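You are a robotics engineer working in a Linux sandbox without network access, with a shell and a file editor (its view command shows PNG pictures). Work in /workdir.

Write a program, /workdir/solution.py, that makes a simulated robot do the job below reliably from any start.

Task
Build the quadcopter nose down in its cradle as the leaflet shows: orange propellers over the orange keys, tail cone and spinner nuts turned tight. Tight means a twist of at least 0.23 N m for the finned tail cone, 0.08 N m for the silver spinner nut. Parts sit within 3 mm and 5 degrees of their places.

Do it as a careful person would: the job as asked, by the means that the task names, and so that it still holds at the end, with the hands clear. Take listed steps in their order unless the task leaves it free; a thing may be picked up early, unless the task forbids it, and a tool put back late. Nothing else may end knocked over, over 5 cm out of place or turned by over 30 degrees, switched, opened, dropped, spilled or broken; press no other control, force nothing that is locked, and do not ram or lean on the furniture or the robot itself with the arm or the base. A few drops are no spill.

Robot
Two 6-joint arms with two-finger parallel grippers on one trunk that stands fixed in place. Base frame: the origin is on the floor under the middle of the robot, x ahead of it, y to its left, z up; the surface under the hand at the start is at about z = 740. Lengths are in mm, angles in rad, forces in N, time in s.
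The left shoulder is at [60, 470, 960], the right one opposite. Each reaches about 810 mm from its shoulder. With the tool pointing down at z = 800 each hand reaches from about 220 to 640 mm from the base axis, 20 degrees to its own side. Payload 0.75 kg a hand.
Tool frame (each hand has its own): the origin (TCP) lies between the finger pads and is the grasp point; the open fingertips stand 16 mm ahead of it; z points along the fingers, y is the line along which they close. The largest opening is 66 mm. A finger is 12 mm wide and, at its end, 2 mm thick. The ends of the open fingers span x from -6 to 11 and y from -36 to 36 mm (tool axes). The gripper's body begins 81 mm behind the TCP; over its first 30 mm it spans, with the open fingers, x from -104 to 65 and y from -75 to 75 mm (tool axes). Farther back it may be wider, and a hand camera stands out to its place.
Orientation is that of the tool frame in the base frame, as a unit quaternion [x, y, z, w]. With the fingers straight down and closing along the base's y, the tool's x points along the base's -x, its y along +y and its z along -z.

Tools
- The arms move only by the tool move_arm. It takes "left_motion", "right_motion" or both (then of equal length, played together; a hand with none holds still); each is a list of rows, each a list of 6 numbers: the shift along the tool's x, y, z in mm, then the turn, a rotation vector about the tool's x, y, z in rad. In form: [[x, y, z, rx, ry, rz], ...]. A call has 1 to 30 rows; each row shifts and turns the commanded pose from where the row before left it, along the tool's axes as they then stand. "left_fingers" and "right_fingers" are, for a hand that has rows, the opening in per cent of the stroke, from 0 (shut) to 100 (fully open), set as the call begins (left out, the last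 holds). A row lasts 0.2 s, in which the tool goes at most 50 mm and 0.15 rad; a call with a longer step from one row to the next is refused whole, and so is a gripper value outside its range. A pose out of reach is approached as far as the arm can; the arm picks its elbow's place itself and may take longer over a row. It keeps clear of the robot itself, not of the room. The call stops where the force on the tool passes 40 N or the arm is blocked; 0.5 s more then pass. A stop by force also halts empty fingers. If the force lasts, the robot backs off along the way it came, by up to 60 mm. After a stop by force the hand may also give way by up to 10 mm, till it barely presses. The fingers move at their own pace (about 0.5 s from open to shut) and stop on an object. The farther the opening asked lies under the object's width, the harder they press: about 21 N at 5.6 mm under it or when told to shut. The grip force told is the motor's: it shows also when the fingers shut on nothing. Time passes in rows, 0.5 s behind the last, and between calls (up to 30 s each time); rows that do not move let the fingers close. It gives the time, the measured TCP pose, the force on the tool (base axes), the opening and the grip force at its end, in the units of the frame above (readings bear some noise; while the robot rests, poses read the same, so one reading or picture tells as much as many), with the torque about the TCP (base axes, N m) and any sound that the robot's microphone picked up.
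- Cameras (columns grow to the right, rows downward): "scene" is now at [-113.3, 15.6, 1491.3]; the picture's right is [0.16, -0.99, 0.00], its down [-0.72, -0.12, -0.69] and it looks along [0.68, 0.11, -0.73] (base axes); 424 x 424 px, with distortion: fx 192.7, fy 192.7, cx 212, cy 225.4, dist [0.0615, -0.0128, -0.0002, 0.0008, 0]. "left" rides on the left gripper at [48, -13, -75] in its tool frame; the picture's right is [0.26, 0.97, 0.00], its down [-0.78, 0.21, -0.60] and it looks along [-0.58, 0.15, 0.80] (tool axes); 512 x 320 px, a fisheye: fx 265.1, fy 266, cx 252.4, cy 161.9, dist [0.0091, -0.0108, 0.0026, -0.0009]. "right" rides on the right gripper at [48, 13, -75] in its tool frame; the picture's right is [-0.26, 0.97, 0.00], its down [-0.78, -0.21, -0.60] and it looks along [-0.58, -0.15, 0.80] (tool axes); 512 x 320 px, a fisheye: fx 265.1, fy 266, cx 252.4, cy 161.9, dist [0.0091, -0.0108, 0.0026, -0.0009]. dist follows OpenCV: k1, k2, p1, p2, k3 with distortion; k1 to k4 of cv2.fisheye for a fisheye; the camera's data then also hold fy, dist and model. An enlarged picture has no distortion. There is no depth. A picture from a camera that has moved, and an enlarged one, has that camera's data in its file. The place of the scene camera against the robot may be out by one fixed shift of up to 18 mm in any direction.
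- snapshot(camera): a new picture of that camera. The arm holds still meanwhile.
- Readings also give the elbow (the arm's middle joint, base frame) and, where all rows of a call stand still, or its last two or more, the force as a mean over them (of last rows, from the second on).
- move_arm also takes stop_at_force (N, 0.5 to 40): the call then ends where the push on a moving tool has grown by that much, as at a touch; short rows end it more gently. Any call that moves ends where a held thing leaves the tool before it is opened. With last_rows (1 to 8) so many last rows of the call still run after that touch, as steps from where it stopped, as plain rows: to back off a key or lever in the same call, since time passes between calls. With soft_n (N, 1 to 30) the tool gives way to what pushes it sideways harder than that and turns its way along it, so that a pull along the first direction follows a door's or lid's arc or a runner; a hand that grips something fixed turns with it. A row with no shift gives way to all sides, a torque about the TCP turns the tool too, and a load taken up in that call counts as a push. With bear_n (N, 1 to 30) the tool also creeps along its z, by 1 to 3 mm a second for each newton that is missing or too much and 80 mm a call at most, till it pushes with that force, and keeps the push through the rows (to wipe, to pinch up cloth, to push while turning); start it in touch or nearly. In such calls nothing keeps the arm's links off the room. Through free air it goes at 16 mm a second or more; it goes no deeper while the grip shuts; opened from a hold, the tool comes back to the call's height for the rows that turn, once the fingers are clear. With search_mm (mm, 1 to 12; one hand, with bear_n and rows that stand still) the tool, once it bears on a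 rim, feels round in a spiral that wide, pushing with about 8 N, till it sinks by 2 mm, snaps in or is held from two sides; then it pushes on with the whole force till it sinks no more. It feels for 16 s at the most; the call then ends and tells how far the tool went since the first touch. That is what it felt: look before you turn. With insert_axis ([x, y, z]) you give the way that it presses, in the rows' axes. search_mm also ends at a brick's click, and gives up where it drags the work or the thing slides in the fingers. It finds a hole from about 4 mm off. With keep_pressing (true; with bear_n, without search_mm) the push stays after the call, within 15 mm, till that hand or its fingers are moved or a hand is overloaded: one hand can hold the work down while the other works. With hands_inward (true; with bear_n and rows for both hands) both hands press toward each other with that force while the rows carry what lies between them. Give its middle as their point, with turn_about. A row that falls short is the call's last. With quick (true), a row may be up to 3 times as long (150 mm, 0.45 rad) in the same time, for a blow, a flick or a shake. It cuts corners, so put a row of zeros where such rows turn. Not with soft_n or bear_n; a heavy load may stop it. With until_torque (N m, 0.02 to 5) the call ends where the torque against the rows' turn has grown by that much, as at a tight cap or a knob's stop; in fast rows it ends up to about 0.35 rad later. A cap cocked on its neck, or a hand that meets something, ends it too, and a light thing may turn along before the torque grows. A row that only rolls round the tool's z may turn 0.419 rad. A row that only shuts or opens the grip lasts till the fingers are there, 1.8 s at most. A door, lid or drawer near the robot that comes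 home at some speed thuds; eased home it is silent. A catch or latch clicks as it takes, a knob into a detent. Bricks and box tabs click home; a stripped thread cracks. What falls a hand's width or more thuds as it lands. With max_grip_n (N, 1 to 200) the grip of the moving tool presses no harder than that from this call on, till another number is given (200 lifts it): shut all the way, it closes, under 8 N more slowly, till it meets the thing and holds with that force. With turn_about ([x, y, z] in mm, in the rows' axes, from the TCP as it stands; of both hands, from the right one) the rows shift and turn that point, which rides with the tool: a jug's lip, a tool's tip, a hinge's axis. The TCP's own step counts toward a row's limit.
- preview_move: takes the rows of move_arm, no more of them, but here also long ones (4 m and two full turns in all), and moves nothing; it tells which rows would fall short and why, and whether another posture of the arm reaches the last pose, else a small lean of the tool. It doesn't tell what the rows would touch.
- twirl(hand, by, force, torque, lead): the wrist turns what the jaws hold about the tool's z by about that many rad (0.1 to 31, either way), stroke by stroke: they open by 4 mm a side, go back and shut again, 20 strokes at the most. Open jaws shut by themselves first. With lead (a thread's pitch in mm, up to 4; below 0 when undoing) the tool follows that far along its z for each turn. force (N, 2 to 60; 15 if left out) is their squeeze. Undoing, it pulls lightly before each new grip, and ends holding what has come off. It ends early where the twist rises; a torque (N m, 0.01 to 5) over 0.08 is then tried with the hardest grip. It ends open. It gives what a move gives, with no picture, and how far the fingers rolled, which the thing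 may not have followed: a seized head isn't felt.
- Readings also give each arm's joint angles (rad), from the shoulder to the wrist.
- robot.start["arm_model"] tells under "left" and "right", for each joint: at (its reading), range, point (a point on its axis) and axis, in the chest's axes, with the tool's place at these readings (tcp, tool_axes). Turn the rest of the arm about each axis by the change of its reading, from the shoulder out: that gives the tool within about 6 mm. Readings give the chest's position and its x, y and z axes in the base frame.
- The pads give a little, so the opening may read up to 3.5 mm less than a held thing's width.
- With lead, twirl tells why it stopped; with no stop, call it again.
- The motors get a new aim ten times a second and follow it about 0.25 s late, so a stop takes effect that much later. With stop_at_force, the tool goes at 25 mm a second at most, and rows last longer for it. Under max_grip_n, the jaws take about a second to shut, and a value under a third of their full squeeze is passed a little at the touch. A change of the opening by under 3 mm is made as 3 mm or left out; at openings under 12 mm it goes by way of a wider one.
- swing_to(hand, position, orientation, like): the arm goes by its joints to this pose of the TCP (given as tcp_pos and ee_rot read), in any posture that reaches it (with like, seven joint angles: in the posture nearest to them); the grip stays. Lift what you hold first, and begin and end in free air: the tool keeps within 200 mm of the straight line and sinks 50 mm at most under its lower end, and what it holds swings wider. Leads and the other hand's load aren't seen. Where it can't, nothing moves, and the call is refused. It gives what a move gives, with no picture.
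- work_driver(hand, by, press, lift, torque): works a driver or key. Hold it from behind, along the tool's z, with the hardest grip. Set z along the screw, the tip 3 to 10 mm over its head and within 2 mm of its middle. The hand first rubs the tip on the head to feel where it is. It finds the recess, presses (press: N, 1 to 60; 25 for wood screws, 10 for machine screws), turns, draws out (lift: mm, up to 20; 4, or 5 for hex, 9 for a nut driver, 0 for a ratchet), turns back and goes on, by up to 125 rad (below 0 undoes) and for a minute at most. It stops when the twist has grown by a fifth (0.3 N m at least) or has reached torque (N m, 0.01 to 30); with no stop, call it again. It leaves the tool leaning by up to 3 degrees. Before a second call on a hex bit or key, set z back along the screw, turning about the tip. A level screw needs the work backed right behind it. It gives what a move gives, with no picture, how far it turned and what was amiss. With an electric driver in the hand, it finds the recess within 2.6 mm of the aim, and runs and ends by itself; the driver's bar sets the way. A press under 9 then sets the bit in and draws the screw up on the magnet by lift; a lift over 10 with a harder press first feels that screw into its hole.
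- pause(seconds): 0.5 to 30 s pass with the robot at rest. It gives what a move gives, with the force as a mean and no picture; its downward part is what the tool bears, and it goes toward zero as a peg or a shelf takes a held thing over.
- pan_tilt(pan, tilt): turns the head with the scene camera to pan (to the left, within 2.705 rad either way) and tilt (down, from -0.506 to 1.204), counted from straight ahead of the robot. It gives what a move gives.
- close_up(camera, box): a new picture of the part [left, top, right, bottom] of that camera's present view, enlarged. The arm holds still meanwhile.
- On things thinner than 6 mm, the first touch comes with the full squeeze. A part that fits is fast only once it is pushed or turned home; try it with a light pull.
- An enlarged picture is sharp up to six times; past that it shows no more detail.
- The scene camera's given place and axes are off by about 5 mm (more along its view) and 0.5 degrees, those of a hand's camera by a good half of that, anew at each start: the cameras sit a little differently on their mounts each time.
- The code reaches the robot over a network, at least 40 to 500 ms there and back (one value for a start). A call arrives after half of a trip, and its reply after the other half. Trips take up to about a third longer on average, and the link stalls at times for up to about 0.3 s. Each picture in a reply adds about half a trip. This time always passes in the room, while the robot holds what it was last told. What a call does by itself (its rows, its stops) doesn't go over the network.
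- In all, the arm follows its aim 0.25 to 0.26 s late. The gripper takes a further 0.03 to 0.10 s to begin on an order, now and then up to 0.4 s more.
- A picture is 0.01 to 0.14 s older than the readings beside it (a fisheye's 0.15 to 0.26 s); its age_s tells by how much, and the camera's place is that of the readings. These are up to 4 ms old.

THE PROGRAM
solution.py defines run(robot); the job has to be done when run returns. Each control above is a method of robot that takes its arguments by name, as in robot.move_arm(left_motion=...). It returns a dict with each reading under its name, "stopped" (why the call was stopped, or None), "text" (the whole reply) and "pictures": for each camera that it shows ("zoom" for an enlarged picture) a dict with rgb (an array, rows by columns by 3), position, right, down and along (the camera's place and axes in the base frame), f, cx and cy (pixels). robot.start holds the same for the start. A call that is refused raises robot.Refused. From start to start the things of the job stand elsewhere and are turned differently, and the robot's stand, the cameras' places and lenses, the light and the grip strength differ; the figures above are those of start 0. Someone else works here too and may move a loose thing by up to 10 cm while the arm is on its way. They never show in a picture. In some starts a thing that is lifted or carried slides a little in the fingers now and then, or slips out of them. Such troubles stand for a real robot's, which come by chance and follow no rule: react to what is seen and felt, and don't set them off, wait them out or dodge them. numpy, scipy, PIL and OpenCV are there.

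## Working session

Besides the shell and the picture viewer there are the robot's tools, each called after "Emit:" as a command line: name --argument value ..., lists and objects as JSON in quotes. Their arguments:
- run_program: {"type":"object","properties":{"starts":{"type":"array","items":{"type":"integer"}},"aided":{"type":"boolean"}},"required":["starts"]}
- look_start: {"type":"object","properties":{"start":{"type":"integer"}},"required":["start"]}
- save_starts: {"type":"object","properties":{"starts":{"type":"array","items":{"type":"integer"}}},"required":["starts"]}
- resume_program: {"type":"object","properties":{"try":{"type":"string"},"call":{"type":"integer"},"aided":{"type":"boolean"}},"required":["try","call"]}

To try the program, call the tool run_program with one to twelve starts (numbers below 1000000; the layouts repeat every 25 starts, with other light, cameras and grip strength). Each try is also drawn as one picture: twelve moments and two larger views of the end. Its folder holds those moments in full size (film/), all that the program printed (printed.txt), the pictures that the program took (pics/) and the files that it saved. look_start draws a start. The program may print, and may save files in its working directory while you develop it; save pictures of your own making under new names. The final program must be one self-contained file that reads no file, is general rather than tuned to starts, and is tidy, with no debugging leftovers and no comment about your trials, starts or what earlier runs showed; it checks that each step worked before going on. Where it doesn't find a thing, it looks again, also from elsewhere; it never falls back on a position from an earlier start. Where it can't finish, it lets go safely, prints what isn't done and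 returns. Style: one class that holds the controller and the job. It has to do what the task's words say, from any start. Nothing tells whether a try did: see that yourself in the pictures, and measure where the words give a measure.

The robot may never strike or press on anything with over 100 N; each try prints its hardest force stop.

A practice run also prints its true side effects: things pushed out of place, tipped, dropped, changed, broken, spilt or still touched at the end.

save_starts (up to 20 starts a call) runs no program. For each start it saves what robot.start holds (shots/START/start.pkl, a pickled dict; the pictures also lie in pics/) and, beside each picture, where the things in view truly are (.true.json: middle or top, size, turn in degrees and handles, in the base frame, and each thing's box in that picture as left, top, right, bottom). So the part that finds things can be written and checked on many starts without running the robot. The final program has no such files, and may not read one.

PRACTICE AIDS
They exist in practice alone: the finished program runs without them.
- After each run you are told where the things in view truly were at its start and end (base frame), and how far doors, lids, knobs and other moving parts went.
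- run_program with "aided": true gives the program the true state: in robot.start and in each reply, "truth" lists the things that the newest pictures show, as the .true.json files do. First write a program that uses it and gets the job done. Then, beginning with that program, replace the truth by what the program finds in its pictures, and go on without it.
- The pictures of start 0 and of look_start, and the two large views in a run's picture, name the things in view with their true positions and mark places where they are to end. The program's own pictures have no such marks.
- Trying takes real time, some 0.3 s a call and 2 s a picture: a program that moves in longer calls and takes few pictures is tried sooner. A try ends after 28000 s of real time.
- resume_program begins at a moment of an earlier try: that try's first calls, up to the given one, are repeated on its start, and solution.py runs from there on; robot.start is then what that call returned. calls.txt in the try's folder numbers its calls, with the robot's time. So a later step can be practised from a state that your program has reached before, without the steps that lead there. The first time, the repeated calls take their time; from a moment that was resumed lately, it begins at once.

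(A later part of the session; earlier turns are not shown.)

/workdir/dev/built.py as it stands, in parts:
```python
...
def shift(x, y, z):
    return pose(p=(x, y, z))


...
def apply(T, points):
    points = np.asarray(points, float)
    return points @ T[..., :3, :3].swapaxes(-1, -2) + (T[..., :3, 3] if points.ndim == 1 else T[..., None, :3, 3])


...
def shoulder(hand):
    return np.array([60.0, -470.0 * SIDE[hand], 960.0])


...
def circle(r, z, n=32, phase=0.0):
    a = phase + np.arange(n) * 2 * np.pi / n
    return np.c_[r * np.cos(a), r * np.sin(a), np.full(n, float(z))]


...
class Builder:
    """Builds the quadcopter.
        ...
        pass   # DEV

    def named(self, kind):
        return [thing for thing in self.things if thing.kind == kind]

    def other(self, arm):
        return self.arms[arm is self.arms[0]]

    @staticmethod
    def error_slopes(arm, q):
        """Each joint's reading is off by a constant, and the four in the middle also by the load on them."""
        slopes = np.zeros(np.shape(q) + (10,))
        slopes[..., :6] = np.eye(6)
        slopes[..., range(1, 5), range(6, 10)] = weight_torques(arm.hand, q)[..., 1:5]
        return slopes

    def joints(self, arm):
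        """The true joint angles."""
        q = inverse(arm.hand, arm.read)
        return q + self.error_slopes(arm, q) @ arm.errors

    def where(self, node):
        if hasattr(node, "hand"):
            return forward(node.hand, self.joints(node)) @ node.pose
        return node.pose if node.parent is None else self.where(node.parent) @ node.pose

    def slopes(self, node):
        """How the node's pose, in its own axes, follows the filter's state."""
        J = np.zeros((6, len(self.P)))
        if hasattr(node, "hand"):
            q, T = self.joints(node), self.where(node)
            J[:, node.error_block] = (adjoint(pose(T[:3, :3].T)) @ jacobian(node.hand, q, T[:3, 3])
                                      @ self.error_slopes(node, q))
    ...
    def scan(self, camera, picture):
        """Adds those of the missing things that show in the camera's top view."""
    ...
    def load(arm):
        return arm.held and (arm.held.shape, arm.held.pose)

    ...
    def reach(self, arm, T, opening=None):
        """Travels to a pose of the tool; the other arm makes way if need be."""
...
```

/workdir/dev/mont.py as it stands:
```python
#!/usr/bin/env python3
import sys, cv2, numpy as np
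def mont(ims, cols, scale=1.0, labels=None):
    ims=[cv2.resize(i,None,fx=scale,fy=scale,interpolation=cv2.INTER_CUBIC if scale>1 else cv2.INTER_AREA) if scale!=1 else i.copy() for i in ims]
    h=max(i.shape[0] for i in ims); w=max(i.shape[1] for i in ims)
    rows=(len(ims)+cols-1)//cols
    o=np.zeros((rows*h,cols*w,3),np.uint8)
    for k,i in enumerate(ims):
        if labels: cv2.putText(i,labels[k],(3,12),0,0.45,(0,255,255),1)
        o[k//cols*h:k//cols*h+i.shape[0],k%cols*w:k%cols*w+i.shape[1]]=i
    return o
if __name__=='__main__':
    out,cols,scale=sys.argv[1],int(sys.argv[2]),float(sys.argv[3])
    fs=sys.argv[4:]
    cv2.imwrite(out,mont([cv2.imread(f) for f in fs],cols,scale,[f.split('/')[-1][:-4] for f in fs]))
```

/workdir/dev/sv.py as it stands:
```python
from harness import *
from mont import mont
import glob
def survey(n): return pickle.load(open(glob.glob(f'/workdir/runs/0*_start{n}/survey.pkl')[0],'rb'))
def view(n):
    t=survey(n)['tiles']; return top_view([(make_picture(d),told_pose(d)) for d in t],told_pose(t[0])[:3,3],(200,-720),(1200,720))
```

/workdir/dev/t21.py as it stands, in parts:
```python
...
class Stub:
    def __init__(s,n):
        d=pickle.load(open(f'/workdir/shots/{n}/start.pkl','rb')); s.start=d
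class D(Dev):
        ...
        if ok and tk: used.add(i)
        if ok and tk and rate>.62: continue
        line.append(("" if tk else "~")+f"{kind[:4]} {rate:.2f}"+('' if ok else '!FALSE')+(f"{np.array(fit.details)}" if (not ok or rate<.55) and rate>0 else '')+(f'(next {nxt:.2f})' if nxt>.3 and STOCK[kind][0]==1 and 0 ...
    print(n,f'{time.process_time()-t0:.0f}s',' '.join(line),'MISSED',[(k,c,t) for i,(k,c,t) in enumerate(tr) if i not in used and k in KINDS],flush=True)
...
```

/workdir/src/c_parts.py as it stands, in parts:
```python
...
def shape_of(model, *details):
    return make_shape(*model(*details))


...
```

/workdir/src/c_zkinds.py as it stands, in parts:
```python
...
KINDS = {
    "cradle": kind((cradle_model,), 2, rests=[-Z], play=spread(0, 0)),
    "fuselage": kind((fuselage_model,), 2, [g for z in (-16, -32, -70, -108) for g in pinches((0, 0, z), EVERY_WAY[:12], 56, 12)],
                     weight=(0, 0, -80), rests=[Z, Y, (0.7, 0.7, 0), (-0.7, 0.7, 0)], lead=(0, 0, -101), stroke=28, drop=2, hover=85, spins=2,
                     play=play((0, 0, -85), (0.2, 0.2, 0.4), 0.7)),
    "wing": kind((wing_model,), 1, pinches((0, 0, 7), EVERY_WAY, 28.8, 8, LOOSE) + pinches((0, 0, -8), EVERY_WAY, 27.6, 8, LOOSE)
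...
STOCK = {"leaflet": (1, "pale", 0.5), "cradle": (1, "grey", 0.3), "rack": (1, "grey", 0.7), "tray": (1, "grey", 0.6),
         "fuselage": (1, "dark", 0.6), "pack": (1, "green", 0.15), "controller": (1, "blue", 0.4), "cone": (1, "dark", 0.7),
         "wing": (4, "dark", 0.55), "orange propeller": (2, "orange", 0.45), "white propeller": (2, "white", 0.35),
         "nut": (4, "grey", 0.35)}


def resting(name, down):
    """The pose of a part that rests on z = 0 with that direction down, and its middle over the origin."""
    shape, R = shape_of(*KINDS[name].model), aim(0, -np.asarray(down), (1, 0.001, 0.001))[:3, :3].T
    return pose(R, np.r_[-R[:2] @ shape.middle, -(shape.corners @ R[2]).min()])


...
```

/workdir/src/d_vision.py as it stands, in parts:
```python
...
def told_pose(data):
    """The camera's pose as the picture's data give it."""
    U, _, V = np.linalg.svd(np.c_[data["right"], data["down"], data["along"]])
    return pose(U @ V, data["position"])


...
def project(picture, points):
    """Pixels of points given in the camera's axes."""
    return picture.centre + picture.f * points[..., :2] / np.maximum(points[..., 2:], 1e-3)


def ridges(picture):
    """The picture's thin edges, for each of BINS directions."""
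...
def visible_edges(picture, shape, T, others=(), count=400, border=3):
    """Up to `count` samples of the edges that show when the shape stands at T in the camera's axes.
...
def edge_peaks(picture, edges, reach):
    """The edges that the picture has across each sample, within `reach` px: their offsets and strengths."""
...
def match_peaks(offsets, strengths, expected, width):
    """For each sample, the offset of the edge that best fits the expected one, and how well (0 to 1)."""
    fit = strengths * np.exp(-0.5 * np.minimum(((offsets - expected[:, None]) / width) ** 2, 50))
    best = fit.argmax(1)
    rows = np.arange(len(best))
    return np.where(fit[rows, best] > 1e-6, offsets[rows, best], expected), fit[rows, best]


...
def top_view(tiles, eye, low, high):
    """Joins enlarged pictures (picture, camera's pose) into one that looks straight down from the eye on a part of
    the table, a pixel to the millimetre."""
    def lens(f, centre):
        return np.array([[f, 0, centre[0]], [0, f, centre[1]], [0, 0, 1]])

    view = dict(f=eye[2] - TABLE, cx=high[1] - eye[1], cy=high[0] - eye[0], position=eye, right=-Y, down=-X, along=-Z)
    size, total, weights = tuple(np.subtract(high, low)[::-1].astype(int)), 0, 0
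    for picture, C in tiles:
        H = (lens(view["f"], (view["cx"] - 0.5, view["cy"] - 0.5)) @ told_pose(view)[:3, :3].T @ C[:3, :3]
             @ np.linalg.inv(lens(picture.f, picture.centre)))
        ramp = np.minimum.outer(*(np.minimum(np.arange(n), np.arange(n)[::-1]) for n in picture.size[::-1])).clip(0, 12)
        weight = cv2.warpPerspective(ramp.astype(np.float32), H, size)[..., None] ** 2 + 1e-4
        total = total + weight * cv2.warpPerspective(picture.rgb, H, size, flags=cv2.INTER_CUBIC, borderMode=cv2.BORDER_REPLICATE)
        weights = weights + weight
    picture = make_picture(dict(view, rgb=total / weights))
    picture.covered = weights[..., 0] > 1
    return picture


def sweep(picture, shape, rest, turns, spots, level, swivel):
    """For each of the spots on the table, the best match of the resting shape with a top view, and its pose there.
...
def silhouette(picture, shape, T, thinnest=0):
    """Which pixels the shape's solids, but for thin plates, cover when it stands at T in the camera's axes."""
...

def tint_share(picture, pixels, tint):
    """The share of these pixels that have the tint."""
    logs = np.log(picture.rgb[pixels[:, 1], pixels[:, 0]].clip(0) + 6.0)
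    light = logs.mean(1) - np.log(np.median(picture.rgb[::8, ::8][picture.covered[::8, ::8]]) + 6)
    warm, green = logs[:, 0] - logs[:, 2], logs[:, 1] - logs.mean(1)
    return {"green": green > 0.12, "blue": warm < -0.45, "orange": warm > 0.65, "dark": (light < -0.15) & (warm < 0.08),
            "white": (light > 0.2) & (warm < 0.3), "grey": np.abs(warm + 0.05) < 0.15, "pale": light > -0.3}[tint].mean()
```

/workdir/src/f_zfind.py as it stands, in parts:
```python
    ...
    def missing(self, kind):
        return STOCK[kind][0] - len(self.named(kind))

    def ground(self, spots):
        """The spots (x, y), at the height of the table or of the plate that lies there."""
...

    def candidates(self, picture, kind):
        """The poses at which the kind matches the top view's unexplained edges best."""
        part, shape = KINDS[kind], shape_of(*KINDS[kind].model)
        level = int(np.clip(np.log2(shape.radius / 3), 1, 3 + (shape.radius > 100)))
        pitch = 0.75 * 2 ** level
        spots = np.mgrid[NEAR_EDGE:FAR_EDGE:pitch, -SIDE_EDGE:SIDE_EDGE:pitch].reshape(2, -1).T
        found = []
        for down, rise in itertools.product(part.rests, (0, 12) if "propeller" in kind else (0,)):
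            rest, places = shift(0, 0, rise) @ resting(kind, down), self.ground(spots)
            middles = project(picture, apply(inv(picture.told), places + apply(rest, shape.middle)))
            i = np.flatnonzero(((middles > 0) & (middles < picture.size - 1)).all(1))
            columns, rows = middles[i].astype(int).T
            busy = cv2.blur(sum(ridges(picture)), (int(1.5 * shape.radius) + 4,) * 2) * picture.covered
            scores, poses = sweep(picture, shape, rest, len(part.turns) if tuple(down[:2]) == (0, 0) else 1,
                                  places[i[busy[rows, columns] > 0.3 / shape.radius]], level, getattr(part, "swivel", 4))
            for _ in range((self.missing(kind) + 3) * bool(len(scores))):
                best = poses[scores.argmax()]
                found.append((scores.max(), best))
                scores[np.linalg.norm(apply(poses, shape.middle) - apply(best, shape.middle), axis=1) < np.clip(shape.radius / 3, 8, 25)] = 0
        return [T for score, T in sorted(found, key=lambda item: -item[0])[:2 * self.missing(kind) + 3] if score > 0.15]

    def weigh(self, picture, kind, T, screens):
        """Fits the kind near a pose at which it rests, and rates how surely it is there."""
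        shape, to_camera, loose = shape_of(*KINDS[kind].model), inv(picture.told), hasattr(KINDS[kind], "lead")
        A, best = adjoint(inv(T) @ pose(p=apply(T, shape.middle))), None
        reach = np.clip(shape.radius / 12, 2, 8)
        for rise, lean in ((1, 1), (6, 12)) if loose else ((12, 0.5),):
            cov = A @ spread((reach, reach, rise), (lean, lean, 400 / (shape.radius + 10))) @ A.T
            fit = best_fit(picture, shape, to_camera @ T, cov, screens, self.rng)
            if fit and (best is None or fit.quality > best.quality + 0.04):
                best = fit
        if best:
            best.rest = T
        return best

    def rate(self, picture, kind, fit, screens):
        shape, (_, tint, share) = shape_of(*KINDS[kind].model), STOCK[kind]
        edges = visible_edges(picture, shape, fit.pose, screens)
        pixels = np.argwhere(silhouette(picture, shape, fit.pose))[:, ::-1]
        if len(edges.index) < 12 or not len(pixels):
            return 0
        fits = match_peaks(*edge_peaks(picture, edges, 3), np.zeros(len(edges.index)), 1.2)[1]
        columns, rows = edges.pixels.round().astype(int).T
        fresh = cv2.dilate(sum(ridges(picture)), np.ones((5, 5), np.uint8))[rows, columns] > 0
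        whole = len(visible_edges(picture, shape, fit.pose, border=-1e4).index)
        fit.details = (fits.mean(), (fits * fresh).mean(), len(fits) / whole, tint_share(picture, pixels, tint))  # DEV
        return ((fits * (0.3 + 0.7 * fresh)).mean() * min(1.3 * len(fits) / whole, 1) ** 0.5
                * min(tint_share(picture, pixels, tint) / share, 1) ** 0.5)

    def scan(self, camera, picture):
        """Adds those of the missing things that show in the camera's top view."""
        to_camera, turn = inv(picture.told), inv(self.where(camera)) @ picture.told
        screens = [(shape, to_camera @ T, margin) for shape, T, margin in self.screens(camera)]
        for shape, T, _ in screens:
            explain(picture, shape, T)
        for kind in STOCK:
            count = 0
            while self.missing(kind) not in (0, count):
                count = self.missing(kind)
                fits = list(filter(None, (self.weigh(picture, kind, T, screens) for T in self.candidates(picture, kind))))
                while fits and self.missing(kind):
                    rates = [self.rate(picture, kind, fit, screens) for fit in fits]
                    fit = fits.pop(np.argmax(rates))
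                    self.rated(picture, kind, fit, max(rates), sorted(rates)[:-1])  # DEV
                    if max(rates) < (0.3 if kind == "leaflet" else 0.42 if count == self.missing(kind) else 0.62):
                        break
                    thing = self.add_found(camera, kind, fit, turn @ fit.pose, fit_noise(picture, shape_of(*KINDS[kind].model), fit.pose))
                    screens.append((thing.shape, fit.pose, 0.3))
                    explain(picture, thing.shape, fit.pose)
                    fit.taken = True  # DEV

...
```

View /workdir/v/a.png

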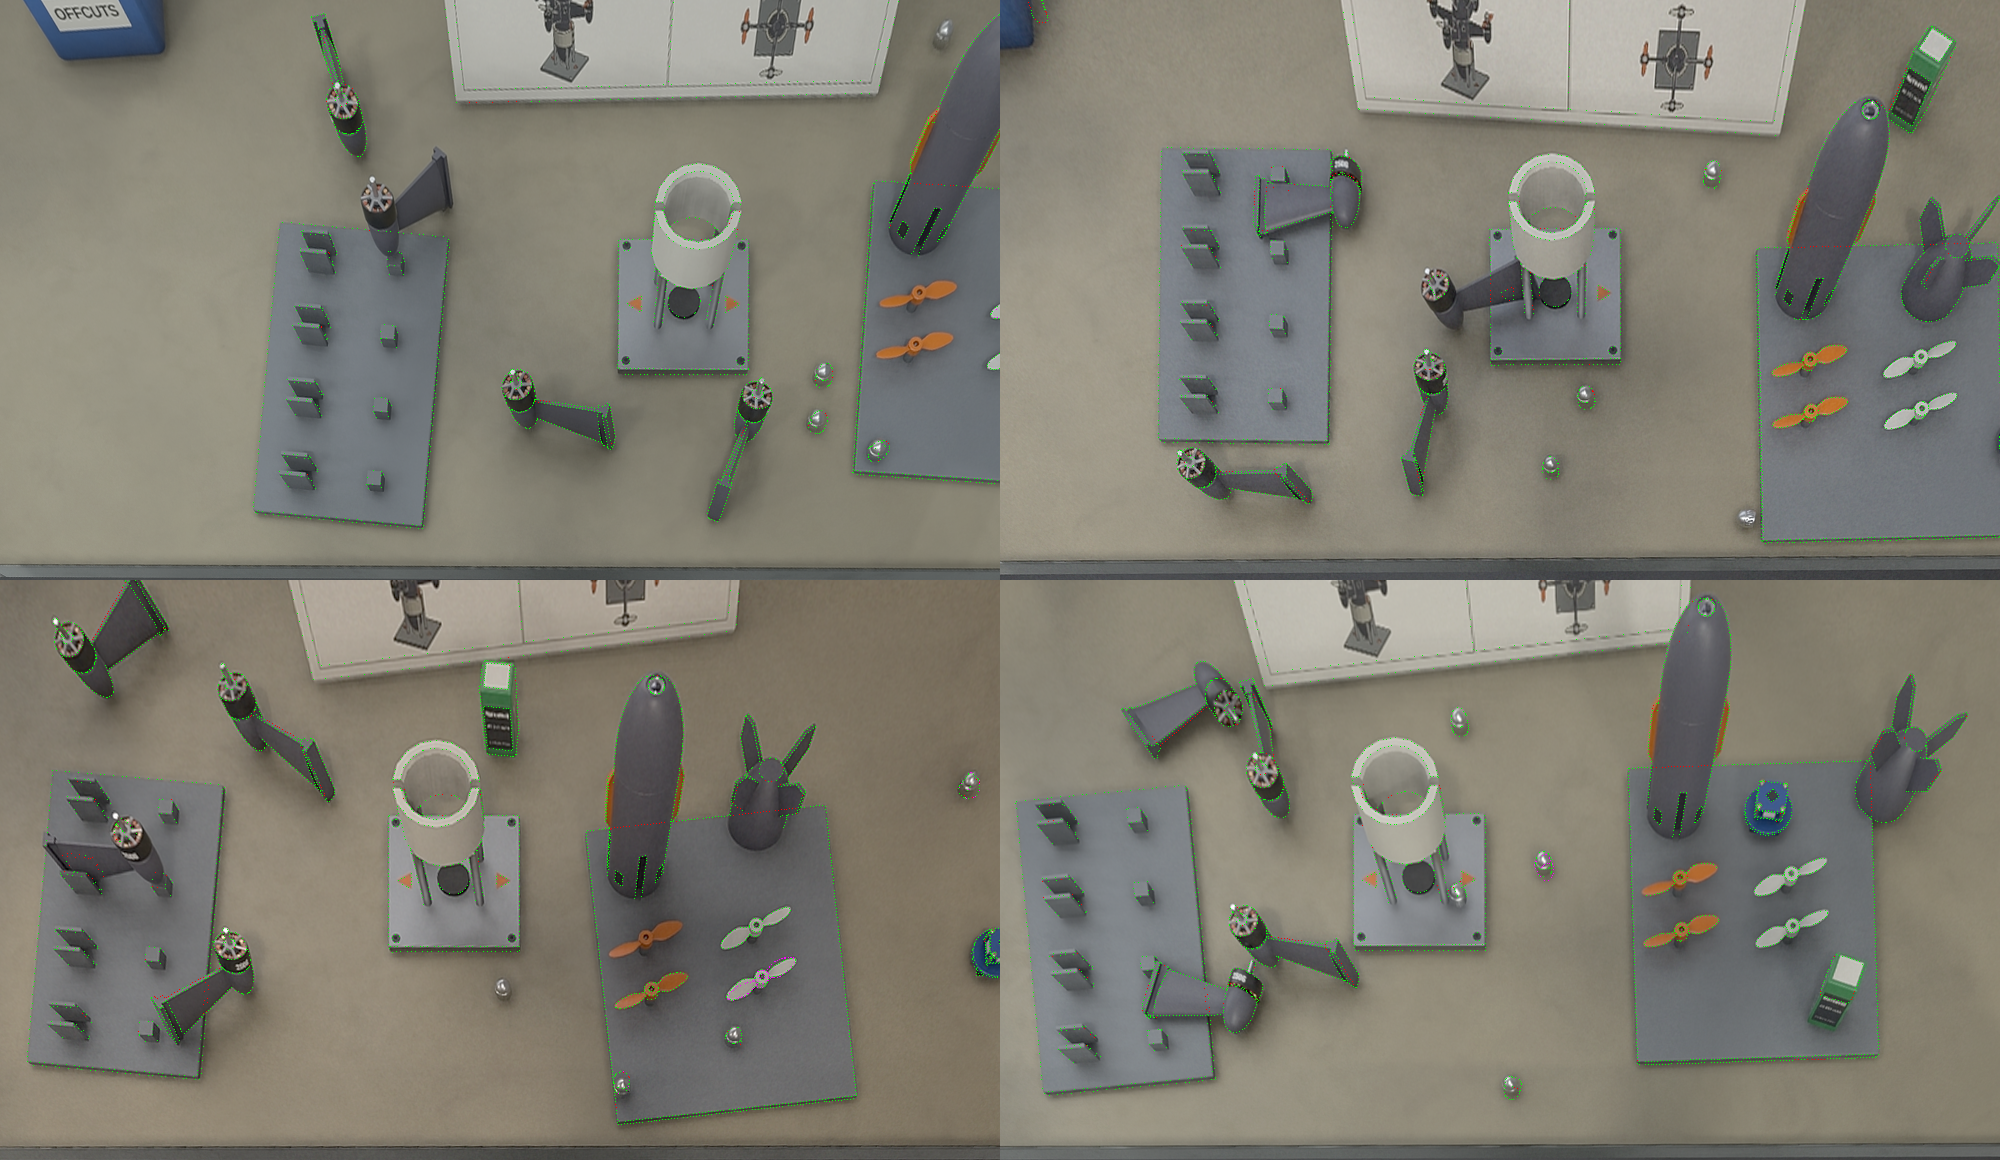

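```bash
cd /workdir/dev; export OPENBLAS_NUM_THREADS=1; python - <<'E'
f='/workdir/src/d_vision.py'; s=open(f).read()
i=s.index('def tint_share')
s=s[:i]+'''def tints(picture):
    """Which pixels of a top view have each tint."""
    logs = np.log(cv2.blur(picture.rgb.clip(0).astype(np.float32), (2, 2)) + 6)
    grey = logs.mean(2)
    light, warm, green = grey - np.median(grey[picture.covered]), logs[..., 0] - logs[..., 2], logs[..., 1] - grey
    masks = {"green": green > 0.12, "blue": warm < -0.45, "orange": warm > 0.65, "white": (light > 0.2) & (warm < 0.3),
             "dark": (light < -0.1) & (np.abs(warm + 0.07) < 0.2), "grey": np.abs(warm + 0.05) < 0.15,
             "pale": (light > -0.6) & (np.abs(warm - 0.08) < 0.3)}
    return {tint: (mask & picture.covered).astype(np.float32) for tint, mask in masks.items()}
'''
s=s.replace("    picture.covered = weights[..., 0] > 1\n","    picture.covered = weights[..., 0] > 1\n    picture.tints = tints(picture)\n")
open(f,'w').write(s)
f='/workdir/src/c_zkinds.py'; s=open(f).read()
s=s.replace('"nut": (4, "grey", 0.35)','"nut": (4, "pale", 0.7)').replace('"wing": (4, "dark", 0.55)','"wing": (4, "dark", 0.45)')
open(f,'w').write(s)
f='/workdir/src/f_zfind.py'; s=open(f).read()
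i=s.index("    def candidates"); j=s.index("    def weigh")
s=s[:i]+'''    def candidates(self, picture, kind):
        """The poses at which the kind matches the top view's unexplained edges best."""
        part, shape, (_, tint, share) = KINDS[kind], shape_of(*KINDS[kind].model), STOCK[kind]
        level = int(np.clip(np.log2(shape.radius / 3), 1, 3 + (shape.radius > 100)))
        spots, window = self.ground(table_spots(0.75 * 2 ** level)), (int(1.5 * shape.radius) + 4,) * 2
        likely = ((cv2.blur(sum(ridges(picture)), window) > 0.3 / shape.radius) & picture.covered
                  & (cv2.blur(picture.tints[tint], window) > share / 7))
        found = []
        for down, rise in itertools.product(part.rests, (0, 12) if "propeller" in kind else (0,)):
            rest = shift(0, 0, rise) @ resting(kind, down)
            middles = project(picture, apply(inv(picture.told), spots + apply(rest, shape.middle)))
            i = np.flatnonzero(((middles > 0) & (middles < picture.size - 1)).all(1))
            scores, poses = sweep(picture, shape, rest, len(part.turns) if tuple(down[:2]) == (0, 0) else 1,
                                  spots[i[likely[tuple(middles[i].astype(int).T[::-1])]]], level, getattr(part, "swivel", 4))
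            for _ in range((self.missing(kind) + 5) * bool(len(scores))):
                best = poses[scores.argmax()]
                found.append((scores.max(), best))
                apart = np.linalg.norm(apply(poses, shape.middle) - apply(best, shape.middle), axis=1)
                scores[apart < np.clip(shape.radius / 3, 8, 25)] = 0
        found.sort(key=lambda item: -item[0])
        return [T for score, T in found[:3 * STOCK[kind][0] + 3] if score > max(0.15, 0.6 * found[0][0])]

'''+s[j:]
i=s.index("    def rate("); j=s.index("    def scan")
s=s[:i]+'''    @staticmethod
    def rate(picture, kind, fit, screens):
        """How surely the kind is there: by its edges that nothing else explains, its tint, and plain surroundings."""
        shape, (_, tint, share) = shape_of(*KINDS[kind].model), STOCK[kind]
        edges, inside = visible_edges(picture, shape, fit.pose, screens), silhouette(picture, shape, fit.pose)
        if len(edges.index) < 12 or not inside.any():
            return 0
        fits, open_edges = match_peaks(*edge_peaks(picture, edges, 3), np.zeros(len(edges.index)), 1.2)[1], sum(ridges(picture))
        fresh = cv2.dilate(open_edges, np.ones((5, 5), np.uint8))[tuple(edges.pixels.round().astype(int).T[::-1])] > 0
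        shown = len(fits) / len(visible_edges(picture, shape, fit.pose, border=-1e4).index)
        around = cv2.dilate(inside, np.ones((17, 17), np.uint8)) > cv2.dilate(inside, np.ones((7, 7), np.uint8))
        clutter = (open_edges[around] > 0.8).mean() * (shape.radius < 100)
        fit.details = (fits.mean(), (fits * fresh).mean(), shown, picture.tints[tint][inside > 0].mean(), clutter)  # DEV
        return ((fits * (0.3 + 0.7 * fresh)).mean() * min(1.3 * shown, 1) ** 0.5 * (1 - 2 * clutter)
                * min(picture.tints[tint][inside > 0].mean() / share, 1) ** 0.5)

'''+s[j:]
s=s.replace("(0.3 if kind == \"leaflet\" else 0.42 if","(0.3 if kind == \"leaflet\" else 0.48 if")
open(f,'w').write(s)
f='/workdir/src/c_zkinds.py'; s=open(f).read()
s=s.replace('def resting(','''def table_spots(pitch):
    """A grid of the places (x, y) that the hands may reach."""
    spots = np.mgrid[205:860:pitch, -720:720:pitch].reshape(2, -1).T
    return spots[cdist(spots, [shoulder(hand)[:2] for hand in HANDS]).min(1) < 900]


def resting(''')
open(f,'w').write(s)
E
sed -i 's/^TABLE, NEAR_EDGE.*/TABLE = 740.0/' ../src/c_parts.py
sed -i 's/if ok and tk and rate>.62: continue/if ok and (rate>.62 or not tk): continue/; s/(not ok or rate<.55)/(not ok or rate<.62)/' t21.py
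python t21.py 0 1 2 3 4 5 > /tmp/a.txt 2>&1 & python t21.py 6 7 8 9 10 11 > /tmp/b.txt 2>&1; wait; cat /tmp/a.txt /tmp/b.txt
```

```text
0 22s nut 0.51[0.7  0.52 1.   0.87 0.05] MISSED []
1 22s pack 0.61[0.67 0.64 1.   0.43 0.03] ~nut 0.62!FALSE[0.76 0.73 1.   0.96 0.08] nut 0.59!FALSE[0.73 0.71 1.   0.96 0.09] MISSED [('nut', array([ 759., -357.,  749.]), 0)]
2 20s nut 0.60[0.83 0.83 0.5  0.67 0.04] MISSED []
3 26s wing 0.60[0.76 0.65 1.   0.72 0.06] nut 0.63!FALSE[0.72 0.7  1.   0.88 0.06] MISSED [('nut', array([ 335., -160.,  755.]), 0)]
4 23s wing 0.55[0.73 0.61 1.   0.9  0.07] nut 0.64!FALSE[0.74 0.71 1.   0.89 0.05] ~nut 0.60!FALSE[0.71 0.69 1.   0.94 0.07] MISSED [('nut', array([389., -29., 749.]), 0)]
5 31s wing 0.60[0.77 0.61 0.96 0.52 0.05] MISSED []
6 24s wing 0.60[0.79 0.7  1.   0.94 0.08] nut 0.64!FALSE[0.81 0.78 0.62 0.6  0.01] MISSED [('nut', array([ 471., -268.,  755.]), 0)]
7 29s wing 0.61[0.82 0.81 1.   0.6  0.13] wing 0.58[0.79 0.79 1.   0.58 0.13] nut 0.58[0.67 0.65 1.   0.97 0.06] MISSED []
8 19s nut 0.65!FALSE[0.7  0.68 0.82 0.86 0.03] nut 0.59[0.69 0.69 1.   0.77 0.07] MISSED [('nut', array([284., -65., 755.]), 0)]
9 23s wing 0.59[0.79 0.67 1.   0.92 0.09] nut 0.56[0.79 0.72 0.57 0.95 0.06] MISSED []
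10 24s wing 0.62[0.74 0.72 1.   0.83 0.07] MISSED []
11 24s nut 0.63!FALSE[0.76 0.75 1.   0.96 0.09] MISSED [('nut', array([ 374., -383.,  749.]), 0)]
```

```bash
cd /workdir/dev; export OPENBLAS_NUM_THREADS=1; cat > t22.py <<'E'
from sv import *
class Stub:
    def __init__(s,n): s.start=pickle.load(open(f'/workdir/shots/{n}/start.pkl','rb'))
class D(Dev):
    def rate(s,pic,kind,fit,screens):
        r=Builder.rate(pic,kind,fit,screens)
        if kind=='nut' and not hasattr(fit,'once') and not s.named('nut') and r>0:
            fit.once=1; u,v=project(pic,apply(fit.pose,(0,0,9))).astype(int); im=(255*(np.pad(pic.rgb,((30,30),(30,30),(0,0)))[v+6:v+54,u+6:u+54,::-1].clip(0,255)/255.)**.7).astype(np.uint8); im=cv2.resize(im,None,fx=3,fy=3,interpolation=cv2.INTER_CUBIC)
            for (a,b),k in zip((project(pic,apply(fit.pose,fit.edges.points))+.5-(u-24,v-24))*3,fit.fits): cv2.circle(im,(int(a),int(b)),1,(0,255,0) if k>.35 else (0,0,255))
            cv2.putText(im,f'{r:.2f} q{fit.details[0]:.2f} c{fit.details[4]:.2f}',(1,11),0,.4,(0,255,255)); s.out.append((r,im))
        return r
rows=[]
for n in map(int,sys.argv[2:]):
    b=D(Stub(n)); b.out=[]; sv=survey(n); b.scene.pose=told_pose(sv['tiles'][0])
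    for a in b.arms: a.read=aim((270, -430 * SIDE[a.hand], 1120), (0.25, 0, -1), -X)
    b.scan(b.scene,view(n)); o=[i for r,i in sorted(b.out,key=lambda x:-x[0])][:13]; rows.append(np.hstack(o+[0*o[0]]*(13-len(o))))
cv2.imwrite(sys.argv[1],np.vstack(rows))
E
python t22.py /tmp/1.png 1 3 4 & python t22.py /tmp/2.png 6 8 11; wait; python -c "
import cv2,numpy as np
cv2.imwrite('/workdir/v/a.png',np.vstack([cv2.imread(f'/tmp/{n}.png') for n in (1,2)]))"
```

```text
(no output)
```

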